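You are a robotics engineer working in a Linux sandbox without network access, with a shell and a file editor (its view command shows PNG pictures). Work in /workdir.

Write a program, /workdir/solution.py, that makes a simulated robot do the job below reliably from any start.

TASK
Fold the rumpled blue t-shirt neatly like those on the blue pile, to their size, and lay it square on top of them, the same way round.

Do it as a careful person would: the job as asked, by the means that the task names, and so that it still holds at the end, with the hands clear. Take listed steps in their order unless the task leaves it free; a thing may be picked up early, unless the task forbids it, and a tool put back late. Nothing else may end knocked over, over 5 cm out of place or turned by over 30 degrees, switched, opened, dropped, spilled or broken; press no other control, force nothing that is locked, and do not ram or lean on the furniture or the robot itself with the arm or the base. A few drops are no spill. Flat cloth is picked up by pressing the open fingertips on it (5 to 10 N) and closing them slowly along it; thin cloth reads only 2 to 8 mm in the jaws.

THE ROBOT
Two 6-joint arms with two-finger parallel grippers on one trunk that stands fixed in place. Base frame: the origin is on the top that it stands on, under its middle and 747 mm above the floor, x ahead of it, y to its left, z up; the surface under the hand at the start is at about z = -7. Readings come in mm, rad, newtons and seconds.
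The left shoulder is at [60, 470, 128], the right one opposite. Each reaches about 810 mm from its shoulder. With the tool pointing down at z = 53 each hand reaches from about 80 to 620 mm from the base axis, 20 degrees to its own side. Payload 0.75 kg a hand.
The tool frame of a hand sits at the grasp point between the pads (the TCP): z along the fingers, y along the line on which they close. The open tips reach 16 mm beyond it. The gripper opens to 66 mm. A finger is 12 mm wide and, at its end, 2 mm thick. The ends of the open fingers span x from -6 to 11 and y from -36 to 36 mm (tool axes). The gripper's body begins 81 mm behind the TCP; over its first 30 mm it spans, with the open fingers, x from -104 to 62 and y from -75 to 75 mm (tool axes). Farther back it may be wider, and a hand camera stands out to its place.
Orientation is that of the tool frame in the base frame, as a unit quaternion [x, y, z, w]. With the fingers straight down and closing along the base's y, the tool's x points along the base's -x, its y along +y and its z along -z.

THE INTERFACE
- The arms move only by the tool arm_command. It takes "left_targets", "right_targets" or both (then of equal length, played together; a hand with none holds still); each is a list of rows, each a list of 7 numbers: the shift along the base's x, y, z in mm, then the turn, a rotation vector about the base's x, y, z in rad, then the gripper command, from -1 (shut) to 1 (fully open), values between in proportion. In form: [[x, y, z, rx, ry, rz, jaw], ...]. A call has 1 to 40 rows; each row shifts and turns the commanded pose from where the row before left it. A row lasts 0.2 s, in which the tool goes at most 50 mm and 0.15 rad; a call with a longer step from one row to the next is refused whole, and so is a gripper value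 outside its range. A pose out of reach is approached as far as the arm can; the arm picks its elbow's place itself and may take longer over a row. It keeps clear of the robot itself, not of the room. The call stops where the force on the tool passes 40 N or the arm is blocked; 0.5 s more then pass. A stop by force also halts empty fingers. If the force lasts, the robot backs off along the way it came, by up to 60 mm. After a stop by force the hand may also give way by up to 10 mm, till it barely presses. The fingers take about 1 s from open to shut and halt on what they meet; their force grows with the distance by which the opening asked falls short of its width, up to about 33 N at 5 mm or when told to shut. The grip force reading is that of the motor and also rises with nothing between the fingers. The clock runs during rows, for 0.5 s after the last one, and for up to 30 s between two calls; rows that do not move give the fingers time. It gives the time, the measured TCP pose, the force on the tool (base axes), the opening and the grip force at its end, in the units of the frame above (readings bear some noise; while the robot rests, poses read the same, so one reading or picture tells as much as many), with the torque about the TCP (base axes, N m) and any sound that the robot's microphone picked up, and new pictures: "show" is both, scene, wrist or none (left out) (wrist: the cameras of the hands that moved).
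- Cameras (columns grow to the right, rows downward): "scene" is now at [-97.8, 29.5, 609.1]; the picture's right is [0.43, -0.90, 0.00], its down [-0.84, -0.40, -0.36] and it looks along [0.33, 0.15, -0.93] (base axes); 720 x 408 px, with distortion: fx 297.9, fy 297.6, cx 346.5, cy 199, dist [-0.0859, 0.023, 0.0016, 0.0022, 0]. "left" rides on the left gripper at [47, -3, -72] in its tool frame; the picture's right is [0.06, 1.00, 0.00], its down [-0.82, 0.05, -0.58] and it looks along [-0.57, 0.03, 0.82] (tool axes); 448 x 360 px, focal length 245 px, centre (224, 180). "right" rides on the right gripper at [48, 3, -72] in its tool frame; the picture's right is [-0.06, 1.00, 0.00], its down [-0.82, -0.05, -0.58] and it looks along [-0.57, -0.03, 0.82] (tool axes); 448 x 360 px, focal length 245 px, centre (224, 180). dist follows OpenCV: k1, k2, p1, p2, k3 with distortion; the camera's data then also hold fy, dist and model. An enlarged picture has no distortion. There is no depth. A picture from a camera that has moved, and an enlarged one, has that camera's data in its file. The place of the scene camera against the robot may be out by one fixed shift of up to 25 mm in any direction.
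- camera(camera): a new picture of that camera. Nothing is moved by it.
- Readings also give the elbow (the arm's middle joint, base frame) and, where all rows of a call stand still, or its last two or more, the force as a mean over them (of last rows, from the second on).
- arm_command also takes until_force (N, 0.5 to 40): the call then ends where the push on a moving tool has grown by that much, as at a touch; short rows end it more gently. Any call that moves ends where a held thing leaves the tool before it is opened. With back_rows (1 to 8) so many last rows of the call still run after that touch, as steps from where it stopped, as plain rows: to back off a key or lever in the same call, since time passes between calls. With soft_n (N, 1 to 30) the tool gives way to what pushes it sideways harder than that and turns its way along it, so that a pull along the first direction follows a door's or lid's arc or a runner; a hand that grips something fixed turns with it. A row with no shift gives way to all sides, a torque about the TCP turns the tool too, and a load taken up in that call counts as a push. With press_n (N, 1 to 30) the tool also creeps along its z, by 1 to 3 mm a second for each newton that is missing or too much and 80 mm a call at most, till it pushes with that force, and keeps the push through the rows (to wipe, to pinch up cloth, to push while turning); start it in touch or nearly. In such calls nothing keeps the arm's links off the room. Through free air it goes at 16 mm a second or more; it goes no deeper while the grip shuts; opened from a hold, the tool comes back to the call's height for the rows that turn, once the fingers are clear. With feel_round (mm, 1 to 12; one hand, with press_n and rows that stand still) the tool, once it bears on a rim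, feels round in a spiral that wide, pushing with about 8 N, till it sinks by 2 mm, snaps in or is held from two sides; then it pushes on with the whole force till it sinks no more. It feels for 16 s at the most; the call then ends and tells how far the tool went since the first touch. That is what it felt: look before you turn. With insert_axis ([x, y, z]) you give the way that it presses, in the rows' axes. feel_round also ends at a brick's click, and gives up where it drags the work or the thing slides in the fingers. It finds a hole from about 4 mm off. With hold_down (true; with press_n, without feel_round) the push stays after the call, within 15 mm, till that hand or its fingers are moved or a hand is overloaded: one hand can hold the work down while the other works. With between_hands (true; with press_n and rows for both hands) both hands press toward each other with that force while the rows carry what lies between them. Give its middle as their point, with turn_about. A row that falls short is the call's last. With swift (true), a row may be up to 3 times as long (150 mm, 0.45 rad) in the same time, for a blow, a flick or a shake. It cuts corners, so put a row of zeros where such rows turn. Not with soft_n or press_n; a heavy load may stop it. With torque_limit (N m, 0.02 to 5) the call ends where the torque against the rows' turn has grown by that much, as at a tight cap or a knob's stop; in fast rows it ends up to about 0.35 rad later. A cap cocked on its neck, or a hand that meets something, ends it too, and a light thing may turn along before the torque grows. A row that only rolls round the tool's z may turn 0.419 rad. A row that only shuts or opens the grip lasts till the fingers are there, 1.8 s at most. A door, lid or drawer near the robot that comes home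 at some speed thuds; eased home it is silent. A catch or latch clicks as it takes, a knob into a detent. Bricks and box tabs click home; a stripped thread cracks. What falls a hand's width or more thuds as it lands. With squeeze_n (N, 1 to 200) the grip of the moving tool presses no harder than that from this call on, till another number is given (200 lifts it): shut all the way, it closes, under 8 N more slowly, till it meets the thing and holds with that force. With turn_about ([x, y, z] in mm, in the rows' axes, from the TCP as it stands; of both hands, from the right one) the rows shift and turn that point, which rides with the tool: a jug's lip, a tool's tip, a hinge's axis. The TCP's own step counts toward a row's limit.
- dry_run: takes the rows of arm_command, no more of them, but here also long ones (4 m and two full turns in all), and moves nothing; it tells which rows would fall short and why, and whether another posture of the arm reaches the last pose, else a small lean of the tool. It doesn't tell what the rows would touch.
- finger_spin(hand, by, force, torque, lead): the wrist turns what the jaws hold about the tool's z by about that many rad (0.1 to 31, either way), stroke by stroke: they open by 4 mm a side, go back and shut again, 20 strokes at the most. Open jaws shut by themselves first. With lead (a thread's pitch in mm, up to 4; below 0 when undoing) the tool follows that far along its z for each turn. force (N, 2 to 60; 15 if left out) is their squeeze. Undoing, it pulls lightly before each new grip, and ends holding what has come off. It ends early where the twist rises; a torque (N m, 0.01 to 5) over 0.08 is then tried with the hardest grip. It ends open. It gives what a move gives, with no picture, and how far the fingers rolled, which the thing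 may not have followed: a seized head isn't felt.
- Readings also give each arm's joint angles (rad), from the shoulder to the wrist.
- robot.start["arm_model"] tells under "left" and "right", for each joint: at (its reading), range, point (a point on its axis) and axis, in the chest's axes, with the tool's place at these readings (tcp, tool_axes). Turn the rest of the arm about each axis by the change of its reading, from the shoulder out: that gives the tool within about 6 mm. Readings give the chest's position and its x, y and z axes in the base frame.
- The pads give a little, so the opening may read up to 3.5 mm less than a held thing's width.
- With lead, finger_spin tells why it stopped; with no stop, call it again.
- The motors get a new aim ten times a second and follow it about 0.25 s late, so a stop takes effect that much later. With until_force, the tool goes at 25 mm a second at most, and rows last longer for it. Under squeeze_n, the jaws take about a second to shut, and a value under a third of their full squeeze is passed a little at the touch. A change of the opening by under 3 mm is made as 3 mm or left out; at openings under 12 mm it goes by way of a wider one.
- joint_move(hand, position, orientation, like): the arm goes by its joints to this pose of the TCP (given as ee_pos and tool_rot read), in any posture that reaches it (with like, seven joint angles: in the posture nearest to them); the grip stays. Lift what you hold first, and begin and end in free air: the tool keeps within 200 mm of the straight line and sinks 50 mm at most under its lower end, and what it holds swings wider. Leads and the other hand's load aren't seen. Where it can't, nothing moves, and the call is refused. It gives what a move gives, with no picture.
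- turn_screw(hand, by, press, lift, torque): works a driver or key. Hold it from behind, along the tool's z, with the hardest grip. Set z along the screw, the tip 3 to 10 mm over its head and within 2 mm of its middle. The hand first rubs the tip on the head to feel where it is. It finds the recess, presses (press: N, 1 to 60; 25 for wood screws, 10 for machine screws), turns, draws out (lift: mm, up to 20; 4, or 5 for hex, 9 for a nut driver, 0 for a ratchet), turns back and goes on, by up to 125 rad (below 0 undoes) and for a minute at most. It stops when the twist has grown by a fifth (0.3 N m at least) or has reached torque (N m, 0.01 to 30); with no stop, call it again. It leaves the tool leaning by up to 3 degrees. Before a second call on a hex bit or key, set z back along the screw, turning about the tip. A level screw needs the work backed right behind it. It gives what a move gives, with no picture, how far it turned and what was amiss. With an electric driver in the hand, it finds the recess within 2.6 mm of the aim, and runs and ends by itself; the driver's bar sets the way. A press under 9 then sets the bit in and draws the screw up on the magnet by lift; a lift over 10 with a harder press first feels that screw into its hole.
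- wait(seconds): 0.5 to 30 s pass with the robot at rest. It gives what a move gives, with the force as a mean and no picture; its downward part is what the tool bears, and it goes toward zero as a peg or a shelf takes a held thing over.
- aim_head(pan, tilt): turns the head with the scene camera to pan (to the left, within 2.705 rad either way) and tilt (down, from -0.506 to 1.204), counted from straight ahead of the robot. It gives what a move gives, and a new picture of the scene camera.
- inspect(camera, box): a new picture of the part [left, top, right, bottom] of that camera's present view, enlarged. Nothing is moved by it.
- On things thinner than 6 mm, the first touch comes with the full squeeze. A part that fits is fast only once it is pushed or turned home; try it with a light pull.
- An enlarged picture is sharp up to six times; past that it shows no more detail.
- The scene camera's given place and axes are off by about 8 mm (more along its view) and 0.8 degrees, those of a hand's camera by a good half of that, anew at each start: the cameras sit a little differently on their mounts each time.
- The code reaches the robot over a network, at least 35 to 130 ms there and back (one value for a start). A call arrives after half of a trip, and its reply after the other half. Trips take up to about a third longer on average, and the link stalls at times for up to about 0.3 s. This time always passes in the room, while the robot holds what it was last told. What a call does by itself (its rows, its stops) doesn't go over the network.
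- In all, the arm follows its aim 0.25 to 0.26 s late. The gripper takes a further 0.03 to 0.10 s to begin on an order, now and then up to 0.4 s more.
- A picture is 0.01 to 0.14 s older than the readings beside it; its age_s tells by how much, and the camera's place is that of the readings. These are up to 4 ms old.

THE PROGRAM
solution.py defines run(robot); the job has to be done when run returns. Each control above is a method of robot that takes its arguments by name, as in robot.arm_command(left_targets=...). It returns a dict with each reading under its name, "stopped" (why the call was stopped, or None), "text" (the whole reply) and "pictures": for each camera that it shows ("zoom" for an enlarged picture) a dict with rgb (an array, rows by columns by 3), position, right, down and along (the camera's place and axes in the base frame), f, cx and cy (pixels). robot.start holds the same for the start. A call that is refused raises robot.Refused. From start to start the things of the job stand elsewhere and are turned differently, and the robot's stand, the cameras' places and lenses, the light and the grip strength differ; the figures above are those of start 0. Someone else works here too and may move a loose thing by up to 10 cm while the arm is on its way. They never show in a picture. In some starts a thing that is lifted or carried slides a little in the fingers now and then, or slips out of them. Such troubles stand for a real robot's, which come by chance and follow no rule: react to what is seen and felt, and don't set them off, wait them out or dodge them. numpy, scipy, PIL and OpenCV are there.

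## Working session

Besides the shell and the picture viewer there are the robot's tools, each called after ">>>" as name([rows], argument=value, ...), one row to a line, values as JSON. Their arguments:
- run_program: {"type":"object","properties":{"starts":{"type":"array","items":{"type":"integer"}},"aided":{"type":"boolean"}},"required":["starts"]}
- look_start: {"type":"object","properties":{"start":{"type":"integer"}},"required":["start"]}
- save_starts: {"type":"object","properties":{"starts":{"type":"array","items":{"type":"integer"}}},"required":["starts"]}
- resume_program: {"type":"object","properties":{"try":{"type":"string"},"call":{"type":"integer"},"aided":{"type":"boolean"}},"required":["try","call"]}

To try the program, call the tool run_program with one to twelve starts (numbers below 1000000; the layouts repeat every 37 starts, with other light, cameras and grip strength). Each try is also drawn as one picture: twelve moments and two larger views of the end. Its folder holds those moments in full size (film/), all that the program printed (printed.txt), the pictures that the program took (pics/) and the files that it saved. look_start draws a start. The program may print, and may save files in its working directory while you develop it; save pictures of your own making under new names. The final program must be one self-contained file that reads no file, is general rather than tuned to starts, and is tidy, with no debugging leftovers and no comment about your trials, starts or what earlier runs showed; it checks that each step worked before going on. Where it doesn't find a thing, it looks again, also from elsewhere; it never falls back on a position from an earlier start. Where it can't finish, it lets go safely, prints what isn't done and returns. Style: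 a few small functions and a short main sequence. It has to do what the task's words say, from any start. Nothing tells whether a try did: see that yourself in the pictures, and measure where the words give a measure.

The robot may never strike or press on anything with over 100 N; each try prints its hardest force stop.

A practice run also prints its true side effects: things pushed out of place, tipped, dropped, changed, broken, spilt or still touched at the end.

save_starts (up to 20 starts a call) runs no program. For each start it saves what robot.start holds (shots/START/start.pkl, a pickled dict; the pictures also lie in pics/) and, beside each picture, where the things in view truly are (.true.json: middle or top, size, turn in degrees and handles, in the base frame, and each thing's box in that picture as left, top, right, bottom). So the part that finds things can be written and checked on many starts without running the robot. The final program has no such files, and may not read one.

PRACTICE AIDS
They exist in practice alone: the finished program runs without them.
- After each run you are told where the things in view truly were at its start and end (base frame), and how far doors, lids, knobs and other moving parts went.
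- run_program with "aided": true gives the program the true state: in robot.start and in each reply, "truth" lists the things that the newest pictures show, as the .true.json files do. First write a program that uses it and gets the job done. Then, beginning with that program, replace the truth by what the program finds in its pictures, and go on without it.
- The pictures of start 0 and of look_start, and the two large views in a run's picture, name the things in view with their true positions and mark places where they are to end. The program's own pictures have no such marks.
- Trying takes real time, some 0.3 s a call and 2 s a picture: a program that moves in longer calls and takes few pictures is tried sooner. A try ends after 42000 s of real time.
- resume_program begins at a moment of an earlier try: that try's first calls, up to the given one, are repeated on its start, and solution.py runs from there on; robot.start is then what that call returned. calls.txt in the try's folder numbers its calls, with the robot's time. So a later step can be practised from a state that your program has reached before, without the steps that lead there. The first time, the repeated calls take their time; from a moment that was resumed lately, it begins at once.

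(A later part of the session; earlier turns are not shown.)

View /workdir/tmp/a.png

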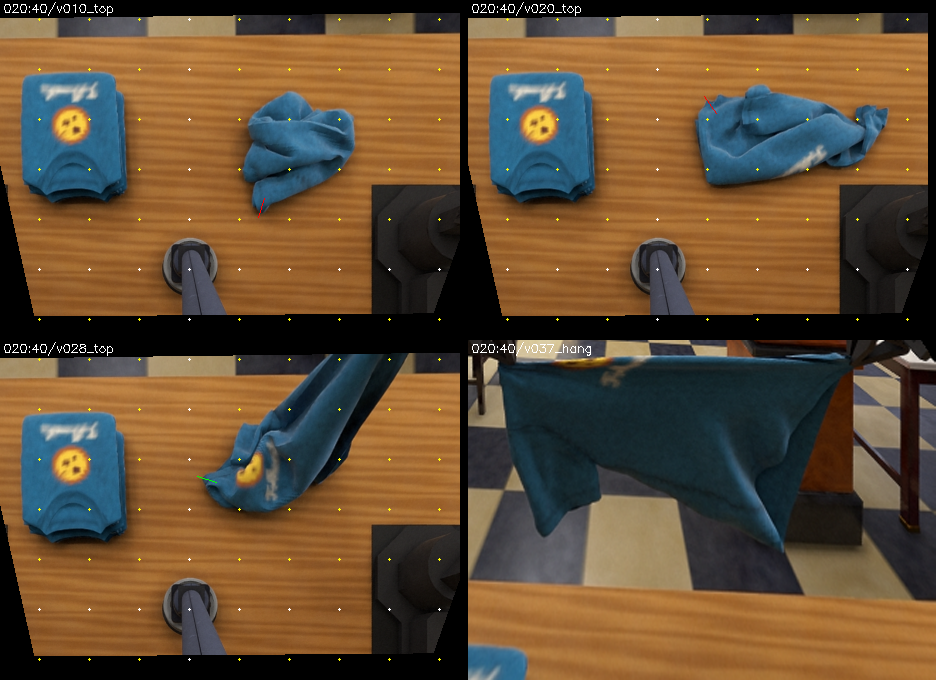

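```bash
cd /workdir && ls . src dev runs && cat src/a_vision.py
```

```text
.:
dev
pics
runs
shots
solution.py
src
start0
tmp

dev:
cal.py
e10.py
e11.py
e12.py
e13.py
e14.py
e2.py
e3.py
e4.py
e5.py
e6.py
e7.py
e8.py
e9.py
j1.py
lib0.py
lib1.py
mk.py
off.py
show.py
tv.py
util.py
wrap.py

runs:
003_start2
004_start1
004_start2
004_start3
004_start5
005_start0
005_start1
005_start14
005_start21
005_start25
005_start3
005_start5
005_start9
006_start0
006_start1
006_start18
006_start3
007_start0
008_start0
009_start0
010_start0
011_start0
012_start0
013_start0
014_start0
015_start0
016_start0
017_start0
018_start37
018_start38
018_start39
018_start40
018_start41
018_start42
018_start43
018_start45
018_start48
018_start49
018_start55
018_start56
019_start52
019_start58
019_start60
019_start61
019_start62
019_start63
019_start64
019_start65
019_start68
019_start69
019_start71
019_start72
020_start40

src:
a_vision.py
b_rig.py
c_survey.py
d_unfold.py
"""Fold the rumpled t-shirt like those on the pile and lay it on top of them.

Lengths are in mm and angles in degrees. All planning is done in a work frame: the base frame,
mirrored where needed so that the pile is on the left.
"""
import cv2
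import numpy as np
from scipy import ndimage
from scipy.optimize import least_squares
from scipy.spatial import cKDTree
from scipy.spatial.transform import Rotation

# The robot.
L, R = HANDS = ("left", "right")
OUT = {L: 1, R: -1}
SHOULDER = {L: np.array([60.0, 470, 128]), R: np.array([60.0, -470, 128])}
PLATE = (170, 364)  # front and inner edge of the black plates under the arms
TIP = np.array([2.5, 0, 16])  # fingertips in the tool frame
DOWN = Rotation.from_quat([0, 1, 0, 0])

# Top views are maps of the table with this cell size and extent.
CELL, ORIGIN, CELLS = 2.0, np.array([-200.0, -600.0]), (440, 600)
GRID = ORIGIN + CELL * np.stack(np.indices(CELLS), -1)


class Setback(Exception):
    """A step did not work."""


# ---------------------------------------------------------------- geometry

def unit(deg):
    return np.array([np.cos(np.radians(deg)), np.sin(np.radians(deg))])


def angle(v):
    return float(np.degrees(np.arctan2(v[1], v[0])))


def wrap(deg, period=360):
    return (deg + period / 2) % period - period / 2


def length(v):
    return np.linalg.norm(v, axis=-1)


def project(cam, points):
    """Pixels at which a camera sees the points."""
    d = np.asarray(points, float) - cam["position"]
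    depth = np.maximum(d @ cam["along"], 1e-3)
    x, y = d @ cam["right"] / depth, d @ cam["down"] / depth
    k1, k2, p1, p2, k3 = cam["dist"]
    r2 = np.minimum(x * x + y * y, 4)
    k = 1 + k1 * r2 + k2 * r2 ** 2 + k3 * r2 ** 3
    x, y = x * k + 2 * p1 * x * y + p2 * (r2 + 2 * x * x), y * k + p1 * (r2 + 2 * y * y) + 2 * p2 * x * y
    return np.stack([cam["cx"] + cam["f"] * x, cam["cy"] + cam["fy"] * y], -1)


def on_plane(cam, pixels, z):
    """Points at height z that a camera sees at the pixels."""
    matrix = np.array([[cam["f"], 0, cam["cx"]], [0, cam["fy"], cam["cy"]], [0, 0, 1]])
    x, y = cv2.undistortPoints(pixels.reshape(-1, 1, 2), matrix, cam["dist"]).reshape(-1, 2).T
    rays = cam["along"] + np.outer(x, cam["right"]) + np.outer(y, cam["down"])
    return (cam["position"] + rays * (z - cam["position"][2]) / rays[:, 2:])[:, :2]


def sample(cam, points):
    """Colours that a camera sees at a 2-d array of points; NaN outside its picture."""
    uv = project(cam, points).astype(np.float32)
    return cv2.remap(cam["rgb"].astype(np.float32), uv[..., 0], uv[..., 1], cv2.INTER_LINEAR,
                     borderValue=(np.nan,) * 3)


def at_height(points, z):
    points = np.asarray(points, float)
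    return np.concatenate([points, np.full(points.shape[:-1] + (1,), z)], -1)


def remounted(cam, error):
    """The camera with a shift of its place and a turn about its own axes applied."""
    axes = Rotation.from_rotvec(error[3:]).as_matrix() @ [cam["right"], cam["down"], cam["along"]]
    return dict(cam, position=cam["position"] + error[:3], right=axes[0], down=axes[1], along=axes[2])


def mounting_error(cam):
    """Shift and turn of the scene camera that put the edges of the arms' plates in their places."""
    front = [([PLATE[0], s * y], [1, 0]) for s in (1, -1) for y in range(PLATE[1] + 8, PLATE[1] + 205, 6)]
    inner = [([x, s * PLATE[1]], [0, -s]) for s in (1, -1) for x in range(-126, PLATE[0] - 7, 6)]
    points, normals = np.array(front + inner, float).transpose(1, 0, 2)
    error, scale = np.zeros(6), np.array([15, 15, 15, 0.01, 0.01, 0.01])
    for reach in (45, 12, 8):
        guess = remounted(cam, error)
        probes = at_height(points[:, None] + normals[:, None] * np.arange(-reach, reach, 0.5)[:, None], 0)
        warmth = sample(guess, probes) @ [1, 0, -0.5]
        rise = ndimage.gaussian_filter1d(np.nan_to_num(warmth), 2, axis=1, order=1)
        good = np.isfinite(warmth).all(1)
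        good &= rise.max(1) > 0.3 * np.percentile(rise.max(1)[good], 70)
        pixels = project(guess, probes[np.arange(len(points)), rise.argmax(1)])[good]

        def misfit(e):
            off = (on_plane(remounted(cam, e), pixels, 0) - points[good]) * normals[good]
            return np.r_[off.sum(1), 1.5 * e / scale]
        error = least_squares(misfit, error, loss="soft_l1" if reach > 20 else "cauchy",
                              f_scale=1.5, x_scale=scale).x
    return error


# ---------------------------------------------------------------- pictures

def blueness(rgb):
    red, green, blue = np.moveaxis(cv2.GaussianBlur(np.nan_to_num(rgb), (0, 0), 0.7) + 6, -1, 0)
    return np.log((green + blue) / (2 * red))


def blobs(mask, least):
    """Connected parts of a mask of at least so many mm2, holes filled, the largest first."""
    labels, count = ndimage.label(ndimage.binary_opening(ndimage.binary_fill_holes(mask)))
    sizes = np.bincount(labels.ravel())[1:] * CELL ** 2
    return [labels == i + 1 for i in np.argsort(-sizes) if sizes[i] >= least]


def outline(mask):
    """Points along the edge of a blob in a top view."""
    contour = max(cv2.findContours(mask.astype(np.uint8), cv2.RETR_EXTERNAL, cv2.CHAIN_APPROX_NONE)[0], key=len)
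    return ORIGIN + CELL * contour[:, 0, ::-1]


def emblem(rgb, cloth):
    """Mask of the yellow print on the cloth."""
    red, green, blue = np.moveaxis(np.nan_to_num(rgb), -1, 0)
    return ndimage.binary_opening(cloth & (red > 1.5 * blue + 10) & (green > 1.3 * blue + 10))


def far_edge(rgb):
    """The table's far edge as (x at y = 0, dx/dy): the nearest line that is no longer table-coloured."""
    logs = np.log(cv2.GaussianBlur(rgb, (0, 0), 1.5) + 8)
    cloth = ndimage.binary_dilation(ndimage.binary_fill_holes(blueness(rgb) > 0.3), iterations=8)
    known = np.isfinite(logs[..., 0]) & ~cloth
    known &= (np.abs(GRID[..., 1]) < 420) & (GRID[..., 0] > 190)
    change = logs - np.median(logs[known & (GRID[..., 0] < 250)], axis=0)
    other = (change[..., 0] < -0.55) | (np.abs(change[..., 0] - change[..., 2]) > 0.3) | (change[..., 1] < -0.55)
    x, y = GRID[known].T
    found = []
    for slope in np.arange(-0.2, 0.2, 0.01):
        rows = ((x - slope * y) / 4).astype(int)
        share = np.bincount(rows, other[known]) / (np.bincount(rows) + 20)
        first = np.argmax(share > 0.2) if share.max() > 0.2 else len(share) - 3
        found.append((first + share[first + 1] - share[first - 2], 4.0 * first, slope))
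    return max(found)[1:]


def corners(mask, radius=45):
    """Tips of a blob as (point, outward direction), the sharpest first."""
    edge, inside = outline(mask), GRID[mask]
    near = cKDTree(inside).query_ball_point(edge, radius)
    found = []
    for i in np.argsort([len(n) for n in near]):
        if len(near[i]) * CELL ** 2 < 0.42 * np.pi * radius ** 2 and all(length(edge[i] - p) > radius for p, _ in found):
            found.append((edge[i], angle(edge[i] - inside[near[i]].mean(0))))
    return found
```

```bash
cd /workdir && cat src/b_rig.py src/c_survey.py src/d_unfold.py
```

```text
# ---------------------------------------------------------------- the robot

# Balls (x, y, z from the fingertips in tool axes; radius) that enclose the body of a gripper.
BODY = np.array([[-87, 0, -126, 35], [0, 45, -116, 32], [0, -45, -116, 32], [45, 0, -96, 22],
                 [0, 0, -166, 40], [0, 0, -216, 40]], float)
POLE = np.array([-0.27, 0, 0.96])  # the head's pole leans back from the origin


class Rig:
    """The robot and what it knows of the room, in the work frame."""

    def __init__(self, robot):
        self.robot, self.now = robot, dict(robot.start)
        self.mirror = np.ones(3)
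        self.opening = {L: 40, R: 40}
        self.error = np.zeros(6)
        self.blue = 0.33
        self.table, self.edge, self.pile = -4.0, (1000.0, 0.0), None
        self.scene = None

    def name(self, hand):
        return hand if self.mirror[1] > 0 else HANDS[hand == L]

    def read(self, hand, what):
        return np.array(self.now[f"{self.name(hand)}_{what}"], float)

    def rot(self, hand):
        return Rotation.from_quat(self.read(hand, "tool_rot") * np.r_[self.mirror * self.mirror[1], 1])

    def tip(self, hand):
        return self.read(hand, "ee_pos") * self.mirror + self.rot(hand).apply(TIP)

    def heading(self, hand):
        """Direction in which a hand would face if it were set upright; it closes across this."""
        x, y, _, _ = self.rot(hand).as_quat()
        return wrap(2 * angle([y, -x]))

    def holds(self, hand):
        return 0.3 < self.read(hand, "finger_gap") < 25

    def room(self, point):
        """Distance of a point from the table's far edge."""
        point = np.asarray(point)
        return self.edge[0] + self.edge[1] * point[..., 1] - point[..., 0]

    # -- looking

    def camera(self, picture):
        cam = {k: np.asarray(picture[k], float) for k in ("position", "right", "down", "along", "f", "cx", "cy")}
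        dist = picture.get("dist")
        cam.update(rgb=picture["rgb"], fy=picture.get("fy", cam["f"]),
                   dist=np.zeros(5) if dist is None else np.array(dist, float))
        cam = remounted(cam, self.error)
        return dict(cam, **{k: cam[k] * self.mirror for k in ("position", "right", "down", "along")})

    def aim(self, tilt):
        self.now.update(self.robot.aim_head(pan=0.0, tilt=tilt))
        self.scene = self.now["pictures"]["scene"]
        return self.camera(self.scene)

    def look(self, points, tilt=1.15):
        """An enlarged picture of the scene camera that takes in the points."""
        if abs(self.now["head pan, tilt"][1] - tilt) > 0.03:
            self.aim(tilt)
        pixels = project(self.camera(self.scene), points).reshape(-1, 2)
        size = self.scene["rgb"].shape[1::-1]
        box = [*np.maximum(pixels.min(0), 0), *np.minimum(pixels.max(0), size)]
        return self.camera(self.robot.inspect(camera="scene", box=[int(v) for v in box])["pictures"]["zoom"])

    # -- planning

    def trouble(self, hand, tip, turns):
        """For each orientation: by how many mm the arm would be out of reach or too close to things."""
        balls = tip + np.einsum("nij,kj->nki", turns.as_matrix(), BODY[:, :3])
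        wrist = balls[:, -1] - SHOULDER[hand]
        reach, out = length(wrist), length(wrist[:, :2])
        pitch = np.arctan2(out, wrist[:, 2]) + np.arccos(np.clip(reach / 600 - 6 / reach, -1, 1))
        forearm = np.c_[wrist[:, :2] * (np.sin(pitch) / out)[:, None], np.cos(pitch)]
        bend = np.arccos(np.clip((forearm * turns.apply([0, 0, 1])).sum(1), -1, 1))
        faults = [reach - 585, 200 * (bend - 2.05), 90 - wrist[:, :2] @ unit(angle(tip - SHOULDER[hand]))]
        gaps = [balls[..., 2] - 5, length(balls - (balls @ POLE)[..., None] * POLE) - 32]
        if self.edge[0] > 540:
            gaps.append(self.room(balls) - 10)
        if self.pile is not None:
            gaps.append(np.hypot(self.pile.distance(balls[..., :2]), np.maximum(balls[..., 2] - self.pile.top, 0)) - 8)
        return np.max(faults + [(BODY[:, 3] - gap).max(1) for gap in gaps] + [0 * reach], axis=0)

    def pose(self, hand, tip, heading, lean=None, least=0):
        """A pose that leans (away from the shoulder, unless told) no more than is needed."""
        tip = np.asarray(tip, float)
        lean = angle(tip - SHOULDER[hand]) if lean is None else lean
        tilts = np.radians(np.arange(least, 91.0))
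        turns = (Rotation.from_rotvec(np.outer(tilts, [*unit(lean - 90), 0]))
                 * Rotation.from_euler("z", heading, degrees=True) * DOWN)
        return tip, turns[int(self.trouble(hand, tip, turns).argmin())]

    def stance(self, hand, point, closing):
        """The heading in which a hand can pinch at a point, closing as nearly as it can in a direction."""
        bearing = angle(point - SHOULDER[hand][:2])
        options = []
        for off in range(-90, 90, 10):
            for heading in (closing + off + 90, closing + off - 90):
                tip, turn = self.pose(hand, [*point, self.table], heading, heading)
                roll = abs(wrap(heading - bearing))
                cost = abs(off) + 0.1 * roll + 60 * (1 + turn.apply([0, 0, 1])[2]) + 5 * max(roll - 130, 0)
                options.append((cost + 20 * self.trouble(hand, tip, Rotation.concatenate([turn]))[0], wrap(heading)))
        cost, heading = min(options)
        if cost > 300:
            raise Setback("a place to be pinched is out of reach")
        return heading

    # -- moving

    def play(self, rows, **options):
        jaws = {h: float(np.clip(self.opening[h] / 33 - 1, -1, 1)) for h in rows}
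        targets = {f"{self.name(h)}_targets": [[*map(float, r), jaws[h]] for r in rows[h]] for h in rows}
        self.now.update(self.robot.arm_command(**targets, **options))

    def move(self, *stages, step=45, **options):
        """Take the fingertips through stages, each a pose for every moving hand."""
        state = {h: (self.tip(h), self.rot(h)) for h in stages[0]}
        held = [h for h in state if self.opening[h] == 0 and self.holds(h)]
        rows = {h: [] for h in state}
        for stage in stages:
            legs = {h: (p - state[h][0], (r * state[h][1].inv()).as_rotvec()) for h, (p, r) in stage.items()}
            count = int(max(max(length(v) / step, length(w) / 0.14) for v, w in legs.values())) + 1
            for h, (shift, turn) in legs.items():
                for _ in range(count):
                    p, r = state[h]
                    state[h] = p + shift / count, Rotation.from_rotvec(turn / count) * r
                    rows[h].append([*(shift / count + r.apply(TIP) - state[h][1].apply(TIP)), *(turn / count)])
        for i in range(0, len(rows[h]), 40):
            self.play({h: r[i:i + 40] for h, r in rows.items()}, **options)
            if not all(self.holds(h) for h in held):
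                raise Setback("the shirt slipped out of the fingers")
            if self.now["stopped"]:
                break
        if "until_force" not in options and max(length(self.tip(h) - state[h][0]) for h in state) > 50:
            raise Setback("an arm did not get to its place")

    def grip(self, hands, opening, rows=1, **options):
        self.opening.update(dict.fromkeys(hands, opening))
        self.play({h: np.zeros((rows, 6)) for h in hands}, **options)

    def press(self, places, opening, force, level=None, least=0):
        """Set the fingertips down; places gives a point and a heading for each hand."""
        level = self.table if level is None else level

        def above(z):
            return {h: self.pose(h, [*p, level + z], heading, heading, least) for h, (p, heading) in places.items()}
        self.opening.update(dict.fromkeys(places, opening))
        self.move(above(110), above(45))
        self.move(above(12), step=20)
        self.grip(places, opening, 5, press_n=force)

    def pinch(self, places, opening=40, least=0):
        """Pinch up the cloth, trying again more widely with a hand that comes up empty."""
        for extra in (0, 14, 26):
            self.press(places, min(opening + extra, 66), 8, least=least)
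            self.grip(places, 0)
            places = {h: place for h, place in places.items() if not self.holds(h)}
            if not places:
                return
        raise Setback("the fingers did not catch the cloth")

    def park(self, hands=HANDS, rise=100):
        """Let go, back off along the fingers and move out of the camera's way."""
        if any(self.opening[h] == 0 for h in hands):
            self.grip(hands, 26)
        up = {h: (self.tip(h) + rise / 2 * (np.array([0, 0, 1]) - self.rot(h).apply([0, 0, 1])), self.rot(h))
              for h in hands}
        self.move(up, {h: self.pose(h, [300, 500 * OUT[h], 240], -30 * OUT[h]) for h in hands})


# ---------------------------------------------------------------- finding things

class Pile:
    """The pile of folded shirts: middle, size, height and the direction of the collars."""

    def __init__(self, rig, top):
        cam = rig.look(at_height([[-120, 0], [-120, 460], [rig.edge[0], 0], [rig.edge[0], 460]], top / 2))
        self.top = top
        views = [sample(cam, at_height(GRID, z)) for z in (rig.table + 5, top)]
        self.shadow, upper = [max(blobs(blueness(v) > rig.blue, 15000) or [GRID[..., 0] > np.inf],
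                                  key=lambda m: emblem(v, m).sum()) for v in views]
        spot = emblem(views[1], upper)
        if spot.sum() * CELL ** 2 < 500:
            raise Setback("the pile is not in sight")
        middle, size, turn = cv2.minAreaRect(outline(self.shadow & upper).astype(np.float32))
        turn += 90 * (size[0] < size[1])
        self.middle, self.width, self.length = np.array(middle), min(size) + 12, max(size) + 16
        self.collar = wrap(turn + 180 * ((GRID[spot].mean(0) - middle) @ unit(turn) > 0))

    def distance(self, points):
        local = (points - self.middle) @ np.array([unit(self.collar), unit(self.collar + 90)]).T
        return length(np.maximum(np.abs(local) - [self.length / 2, self.width / 2], 0))


def shirt_view(rig):
    """Top view of the work area and the mask of the loose shirt in it."""
    far = min(rig.edge[0] + 20, 520)
    cam = rig.look(at_height([[-90, -440], [-90, 260], [far, -440], [far, 260]], 0))
    view = sample(cam, at_height(GRID, rig.table + 4))
    cloth = (blueness(view) > rig.blue) & ~ndimage.binary_dilation(rig.pile.shadow, iterations=3)
    found = blobs(cloth, 4000)
    if not found:
        raise Setback("the shirt is not in sight")
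    return view, found[0]


def survey(rig):
    """Calibrate the camera, choose the work frame, and find the table and the pile."""
    rig.park(rise=0)
    rig.error = mounting_error(rig.aim(1.15))
    view = sample(rig.camera(rig.scene), at_height(GRID, rig.table))
    rig.blue = 0.55 * np.median(blueness(view)[blueness(view) > rig.blue])
    spots = [emblem(view, m) for m in blobs(blueness(view) > rig.blue, 15000)]
    if not np.any(spots):
        raise Setback("the pile is not in sight")
    rig.mirror[1] = np.sign(GRID[max(spots, key=np.sum)][:, 1].mean())
    rig.edge = far_edge(sample(rig.camera(rig.scene), at_height(GRID, rig.table)))
    pile = Pile(rig, rig.table + 60)
    rig.press({L: (pile.middle, angle(pile.middle - SHOULDER[L][:2]))}, 20, 3, level=pile.top)
    rig.grip([L], 20, 3, press_n=3)
    top = rig.tip(L)[2]
    rig.park([L])
    rig.pile = Pile(rig, top)


# ---------------------------------------------------------------- opening the shirt out

def nip(rig, hand, tip, outward, bite=26, opening=40):
    """The place for a pinch that takes so much of an edge or corner, with one finger outside it."""
    point = tip - (bite - opening / 2) * unit(outward)
    return point, rig.stance(hand, point, outward)


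def take_tip(rig, hand, toward=None):
    """Pinch the shirt's sharpest tip, or the one that lies farthest in a direction."""
    _, mask = shirt_view(rig)
    tips = corners(mask, 45 if toward is None else 25)
    if toward is not None:
        tips.sort(key=lambda c: -c[0] @ unit(toward))
    for tip, outward in tips:
        if rig.room(tip) > 10 and length(tip) > 60:
            try:
                place = nip(rig, hand, tip, outward)
            except Setback:
                continue
            return rig.pinch({hand: place})
    raise Setback("no tip of the shirt is within reach")


def trail(rig, laid):
    """Let the shirt hang from the right hand and lay so much of it out, lowest point first."""
    x = min(rig.edge[0] - 130, 280)
    heading = 60

    def at(y, z):
        return {R: rig.pose(R, [x, y, z], heading)}
    here = rig.tip(R)
    rig.move({R: rig.pose(R, [(here[0] + x) / 2, here[1], max(here[2], 250)], rig.heading(R))},
             at(-100, 450), at(-30, 590))
    rig.grip([R], 0, 2)
    rig.move(at(-10, 520), at(-10 - 0.4 * laid, 520 - 0.5 * laid), at(-10 - 0.8 * laid, 520 - laid), step=35)


def tighten(rig):
    """Draw the right hand away from the left until the cloth between them is taut."""
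    away = rig.tip(R) - rig.tip(L)
    away /= length(away)
    rig.move({R: (rig.tip(R) + 20 * away, rig.rot(R))})
    rig.move({R: (rig.tip(R) + 170 * away, rig.rot(R))}, step=10, until_force=6)


def hanging_view(rig):
    """The shirt as it hangs between the hands: rows run down from their line, columns from left to right."""
    start, along = rig.tip(L), rig.tip(R) - rig.tip(L)
    depth, run = np.mgrid[-40:440:CELL, -60:600:CELL]
    points = start + run[..., None] * along / length(along) - depth[..., None] * [0, 0, 1]
    view = sample(rig.look(points[::20, ::20], tilt=0.8), points)
    return view, blueness(view) > rig.blue


def spread(rig):
    """Lift the two held points side by side and draw them apart."""
    x = min(rig.edge[0] - 40, 400)
    rig.move({L: rig.pose(L, rig.tip(L) + [0, 30, 150], rig.heading(L)), R: rig.pose(R, rig.tip(R) + [0, 0, 30], 70)},
             {L: rig.pose(L, [x, 190, 410], -90), R: rig.pose(R, [x, -190, 410], 90)})
    tighten(rig)
```

```bash
cd /workdir && cat dev/wrap.py dev/mk.py dev/off.py dev/show.py dev/j1.py
```

```text
# ================================================================ DEV ONLY
import time as _time, sys as _sys, traceback as _tb, pickle as _pk
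_T0=_time.time(); _N=[0]
def log(*a): print(*a,file=open('log.txt','a'))
def _where():
    f=_sys._getframe(2); n=[]
    while f and f.f_code.co_name not in('run','job'):
        if f.f_code.co_name[0] not in '_<': n.append(f.f_code.co_name)
        f=f.f_back
    return '.'.join(n[::-1][-3:])
def _state(s,hands=()):
    r=s.now; t=[t for t in r.get('truth') or [] if 'own_corners' in t]
    I=lambda v:str(np.round(v).astype(int).tolist()).replace(' ','')
    return ' '.join([f"#{_N[0]} t{r['time']} r{_time.time()-_T0:.0f} {(r['stopped'] or '')[:80]}"]+[f"|{h[0]} {I(s.tip(h))} h{s.heading(h):.0f} t{np.degrees(np.arccos(np.clip(-s.rot(h).apply([0,0,1])[2],-1,1))):.0f} F{I(s.read(h,'force')*s.mirror)} g{s.read(h,'finger_gap')}" for h in hands]+[' T'+I(np.array(t[0]['own_corners']+[t[0]['neck']])*s.mirror) if t else ''])
class _Count:
    def __init__(s,r): s._r=r
    def __getattr__(s,k):
        v=getattr(s._r,k)
        if k in('start','Refused'): return v
        def f(**kw): _N[0]+=1; return v(**kw)
        return f
_play=Rig.play
def _p(s,rows,**o):
    _play(s,rows,**o); log(_where(),_state(s,rows))
Rig.play=_p
def _save(name,im): cv2.imwrite(f'v{_N[0]:03d}_{name}.png',np.ascontiguousarray(np.nan_to_num(im).clip(0,255).astype(np.uint8)[:,:,::-1]))
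_last={}
def _px(p): return (int(CELLS[1]-1-round((p[1]-ORIGIN[1])/CELL)),int(CELLS[0]-1-round((p[0]-ORIGIN[0])/CELL)))
def _flush(): cv2.imwrite(_last['name'],_last['im'][70:410,110:570,::-1])
_sv=shirt_view
def shirt_view(rig,*a,**k):
    view,mask=_sv(rig,*a,**k); im=np.ascontiguousarray(np.nan_to_num(view).astype(np.uint8)[::-1,::-1])
    np.savez_compressed(f'm{_N[0]:03d}.npz',mask=mask)
    for x in range(-100,600,100):
        for y in range(-500,400,100): cv2.drawMarker(im,_px((x,y)),(255,255,0) if x*y else (255,255,255),0,3)
    _last.update(im=im,name=f'v{_N[0]:03d}_top.png'); _flush(); return view,mask
def mark(pts,col=(255,0,255)):
    for p in np.reshape(pts,(-1,2)): cv2.circle(_last['im'],_px(p),1,col,-1)
    _flush()
_press=Rig.press
def _pr(s,places,opening,*a,**k):
    if _last:
        for h,(p,hd) in places.items():
            d=unit(hd+90)*opening/2; cv2.line(_last['im'],_px(p-d),_px(p+d),(255,0,0) if h==R else (0,255,0),1)
        _flush()
    _press(s,places,opening,*a,**k)
Rig.press=_pr
_hv=hanging_view
def hanging_view(rig,*a,**k):
    r=_hv(rig,*a,**k); _save('hang',r[0]); np.savez_compressed(f'h{_N[0]:03d}.npz',mask=r[1],span=length(rig.tip(L)-rig.tip(R))); return r
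_survey=survey
def survey(rig):
    _survey(rig); p=rig.pile
    log('survey',rig.mirror[1],np.round(rig.edge,2),'pile',p.middle.round(),round(p.collar,1),round(p.width),round(p.length),round(p.top,1),'table',round(rig.table,1))
    _pk.dump({k:(dict(v.__dict__,shadow=np.packbits(v.shadow)) if k=='pile' else v) for k,v in rig.__dict__.items() if k not in('robot','now','scene','opening')},open('state.pkl','wb'))
def resumed(robot,state,n):
    import zlib,base64
    rig=Rig(robot); st=_pk.loads(zlib.decompress(base64.b64decode(state))); _N[0]=n
    p=Pile.__new__(Pile); p.__dict__=st['pile']; p.shadow=np.unpackbits(p.shadow)[:CELLS[0]*CELLS[1]].reshape(CELLS)>0; st['pile']=p; rig.__dict__.update(st)
    open('state.pkl','wb').write(zlib.decompress(base64.b64decode(state)))
    rig.aim(1.15); rig.opening={h:0 if rig.read(h,'finger_gap')<18 else float(rig.read(h,'finger_gap')) for h in HANDS}
    return rig
STATE=None
def run(robot):
    robot=_Count(robot)
    try:
        rig=resumed(robot,*STATE) if STATE else Rig(robot)
        job(rig)
    except Exception as e:
        log('FAILED',_tb.format_exc()[-700:] if not isinstance(e,Setback) else e)
# usage: mk.py dev/jN.py [run call]  -> solution.py = src/[a-y]_*.py + dev/wrap.py + job (+ saved survey state for resuming)
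import sys,glob,zlib,base64
s=''.join(open(f).read() for f in sorted(glob.glob('src/[a-y]_*.py')))+open('dev/wrap.py').read()+open(sys.argv[1]).read()
if len(sys.argv)>2: s+='\nSTATE=(%r,%d)\n'%(base64.b64encode(zlib.compress(open(f'runs/{sys.argv[2]}/state.pkl','rb').read())),int(sys.argv[3]))
compile(s,'s','exec'); open('solution.py','w').write(s)
# offline helpers: exec(open('dev/off.py').read())
import sys,glob,json,os
sys.path.insert(0,'/workdir')
from dev.util import load,grid,save
if os.path.exists('tmp/a.png'): os.remove('tmp/a.png')
for f in sorted(glob.glob('src/[a-y]_*.py')): exec(open(f).read())
def ld(f):
    p=load(f); p['dist']=np.array(p.get('dist') or [0]*5,float); p.setdefault('fy',p['f']); return p
def px(p): return tuple(((np.asarray(p[:2])-ORIGIN)/CELL).round().astype(int)[::-1].tolist())
# usage: show.py ncols height path...   (paths relative to runs/, .png optional; globs ok) -> tmp/a.png
import sys,glob,os
sys.path.insert(0,'/workdir')
from dev.util import *
if os.path.exists('tmp/a.png'): os.remove('tmp/a.png')
n,h=int(sys.argv[1]),int(sys.argv[2]); ims=[]
for a in sys.argv[3:]:
    for f in sorted(glob.glob('runs/'+a+('' if a.endswith(('.png','.jpg')) else '.png'))):
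        im=cv2.imread(f)[:,:,::-1]; s=h/im.shape[0]
        im=cv2.resize(im,None,fx=s,fy=s,interpolation=cv2.INTER_AREA if s<1 else cv2.INTER_CUBIC)
        cv2.putText(im,f[5:-4].replace('_start',':').replace('pics/',''),(3,12),0,0.4,(255,255,255),1); ims.append(im)
save('tmp/a.png',grid(ims,n))
def job(rig):
    survey(rig)
    take_tip(rig,R)
    trail(rig,480); rig.park([R])
    take_tip(rig,R,90)
    trail(rig,260)
    take_tip(rig,L,90)
    spread(rig); hanging_view(rig)
```

```bash
cd /workdir && cat runs/020_start40/log.txt && ls runs/020_start40 runs/020_start40/film runs/020_start40/pics && python3 dev/show.py 2 330 '020_start40/v*'
```

```text
survey.park.move #1 t1.8 r1  |l [303,501,240] h-30 t0 F[8,0,4] g40.0 |r [301,-498,240] h30 t1 F[5,0,4] g40.0  T[[209,-200,0],[257,-247,0],[288,-276,4],[145,-148,0],[259,-313,0]]
survey.press.move #4 t6.0 r5  |l [241,217,108] h-54 t1 F[1,-1,4] g20.0  T[[209,-200,0],[257,-247,0],[288,-276,4],[145,-148,0],[259,-313,0]]
survey.press.move #5 t7.2 r5  |l [242,215,67] h-55 t0 F[1,-1,4] g20.0  T[[209,-200,0],[257,-247,0],[288,-276,4],[145,-148,0],[259,-313,0]]
survey.press.grip #6 t8.8 r7  |l [242,214,61] h-55 t0 F[1,-1,4] g20.0  T[[209,-200,0],[257,-247,0],[288,-276,4],[145,-148,0],[259,-313,0]]
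survey.survey.grip #7 t10.1 r9  |l [241,215,59] h-55 t0 F[0,0,5] g20.0  T[[209,-200,0],[257,-247,0],[288,-276,4],[145,-148,0],[259,-313,0]]
survey.park.move #8 t12.7 r12  |l [296,497,233] h-30 t1 F[-6,0,-6] g20.0  T[[209,-200,0],[257,-247,0],[288,-276,4],[145,-148,0],[259,-313,0]]
survey 1.0 [ 4.68e+02 -2.00e-02] pile [240. 216.] -178.8 186 222 58.9 table -4.0
pinch.press.move #11 t16.2 r15  |r [123,-145,45] h74 t1 F[1,2,5] g40.0  T[[209,-200,0],[257,-247,0],[288,-276,4],[145,-148,0],[259,-313,0]]
pinch.press.move #12 t17.3 r19  |r [123,-143,8] h74 t0 F[0,2,4] g40.0  T[[209,-200,0],[257,-247,0],[288,-276,4],[141,-149,-1],[259,-313,0]]
pinch.press.grip #13 t18.9 r32  |r [124,-141,1] h74 t1 F[0,0,16] g40.0  T[[209,-200,0],[257,-247,0],[287,-276,4],[138,-146,-1],[258,-313,0]]
take_tip.pinch.grip #14 t20.8 r52  |r [128,-140,1] h74 t1 F[2,-2,16] g4.5  T[[209,-200,0],[257,-247,0],[287,-276,5],[131,-143,-1],[256,-311,0]]
trail.move #15 t24.8 r84  |r [282,-23,565] h60 t73 F[0,0,-2] g4.3  T[[382,17,301],[300,-9,127],[276,10,117],[288,-19,559],[247,-29,332]]
trail.grip #16 t25.9 r91  |r [282,-22,567] h60 t74 F[3,5,6] g4.3  T[[372,17,301],[299,-22,130],[277,-2,119],[287,-18,562],[247,-33,334]]
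trail.move #17 t30.6 r126  |r [273,-405,60] h60 t2 F[0,1,4] g4.3  T[[306,-160,47],[330,-107,0],[273,-92,0],[272,-411,55],[277,-288,0]]
park.grip #18 t31.8 r134  |r [272,-405,59] h60 t2 F[0,1,4] g26.3  T[[305,-159,47],[330,-107,0],[274,-92,0],[298,-416,25],[277,-288,0]]
park.move #19 t33.9 r136  |r [299,-495,234] h31 t0 F[-6,1,-6] g26.3  T[[305,-159,47],[330,-107,0],[274,-92,0],[298,-416,25],[277,-288,0]]
pinch.press.move #21 t37.6 r139  |r [333,-109,45] h125 t0 F[2,1,4] g40.3  T[[305,-159,47],[330,-107,0],[274,-92,0],[298,-416,25],[277,-288,0]]
pinch.press.move #22 t38.6 r141  |r [327,-105,7] h126 t0 F[1,2,5] g40.3  T[[305,-159,47],[330,-107,0],[273,-92,0],[298,-416,25],[277,-288,0]]
pinch.press.grip #23 t40.2 r152  |r [328,-104,1] h126 t0 F[2,1,15] g40.7  T[[305,-159,47],[330,-106,0],[273,-91,0],[298,-416,25],[277,-288,0]]
take_tip.pinch.grip #24 t41.6 r163  |r [328,-103,1] h126 t1 F[2,2,13] g2.5  T[[309,-159,42],[331,-102,0],[274,-91,0],[297,-416,25],[277,-288,0]]
trail.move #25 t46.7 r195  |r [286,-20,565] h61 t74 F[4,5,6] g2.2  T[[340,-22,295],[292,-18,561],[287,76,255],[304,-109,109],[302,19,149]]
trail.grip #26 t47.7 r200  |r [286,-19,566] h60 t74 F[5,9,12] g2.2  T[[333,12,298],[291,-18,563],[224,46,256],[369,-65,112],[278,15,150]]
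trail.move #27 t50.9 r216  |r [275,-225,270] h60 t1 F[6,7,6] g2.2  T[[244,-252,8],[281,-229,269],[338,-104,11],[278,-160,0],[298,-77,0]]
pinch.press.move #29 t54.8 r239  |l [263,-33,45] h-19 t1 F[2,-3,4] g40.0  T[[244,-252,8],[281,-230,268],[338,-104,11],[278,-160,0],[298,-77,0]]
pinch.press.move #30 t55.8 r246  |l [262,-36,8] h-18 t0 F[2,-3,5] g40.0  T[[244,-252,8],[281,-230,268],[339,-104,11],[278,-160,0],[298,-77,0]]
pinch.press.grip #31 t57.5 r257  |l [262,-37,2] h-18 t1 F[3,-6,12] g39.8  T[[244,-252,8],[281,-230,268],[339,-104,11],[278,-160,0],[297,-78,0]]
take_tip.pinch.grip #32 t58.9 r267  |l [260,-40,1] h-18 t1 F[2,-6,10] g2.2  T[[244,-252,8],[281,-230,268],[341,-96,10],[277,-157,0],[300,-68,0]]
spread.move #33 t62.3 r288  |l [406,187,386] h-89 t26 F[-2,1,-7] g2.2 |r [396,-194,413] h90 t28 F[-9,-6,-11] g2.2  T[[383,-128,154],[401,-196,411],[450,34,163],[348,189,191],[421,170,336]]
spread.tighten.move #34 t63.2 r292  |r [403,-205,407] h90 t27 F[10,8,14] g2.2  T[[383,-130,156],[407,-207,404],[449,31,166],[335,182,198],[418,169,338]]
spread.tighten.move #35 t68.8 r318 stopped in row 13 (right hand): the force on the tool changed by as much as was  |r [397,-304,419] h93 t29 F[-2,4,-1] g2.2  T[[379,-174,225],[400,-307,415],[434,-45,241],[353,132,204],[408,140,349]]
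runs/020_start40:
calls.txt
film
film.png
h037.npz
log.txt
m010.npz
m020.npz
m028.npz
pics
printed.txt
solution.py
state.pkl
v010_top.png
v020_top.png
v028_top.png
v037_hang.png

runs/020_start40/film:
00_0s.png
01_3s.png
02_9s.png
03_16s.png
04_25s.png
05_31s.png
06_47s.png
07_55s.png
08_62s.png
09_69s.png
10_70s.png
11_70s.png

runs/020_start40/pics:
000_left.json
000_left.png
000_right.json
000_right.png
000_scene.json
000_scene.png
002_scene.json
002_scene.png
003_zoom.json
003_zoom.png
010_zoom.json
010_zoom.png
011_zoom.json
011_zoom.png
024_zoom.json
024_zoom.png
034_zoom.json
034_zoom.png
045_scene.json
045_scene.png
046_zoom.json
046_zoom.png
```

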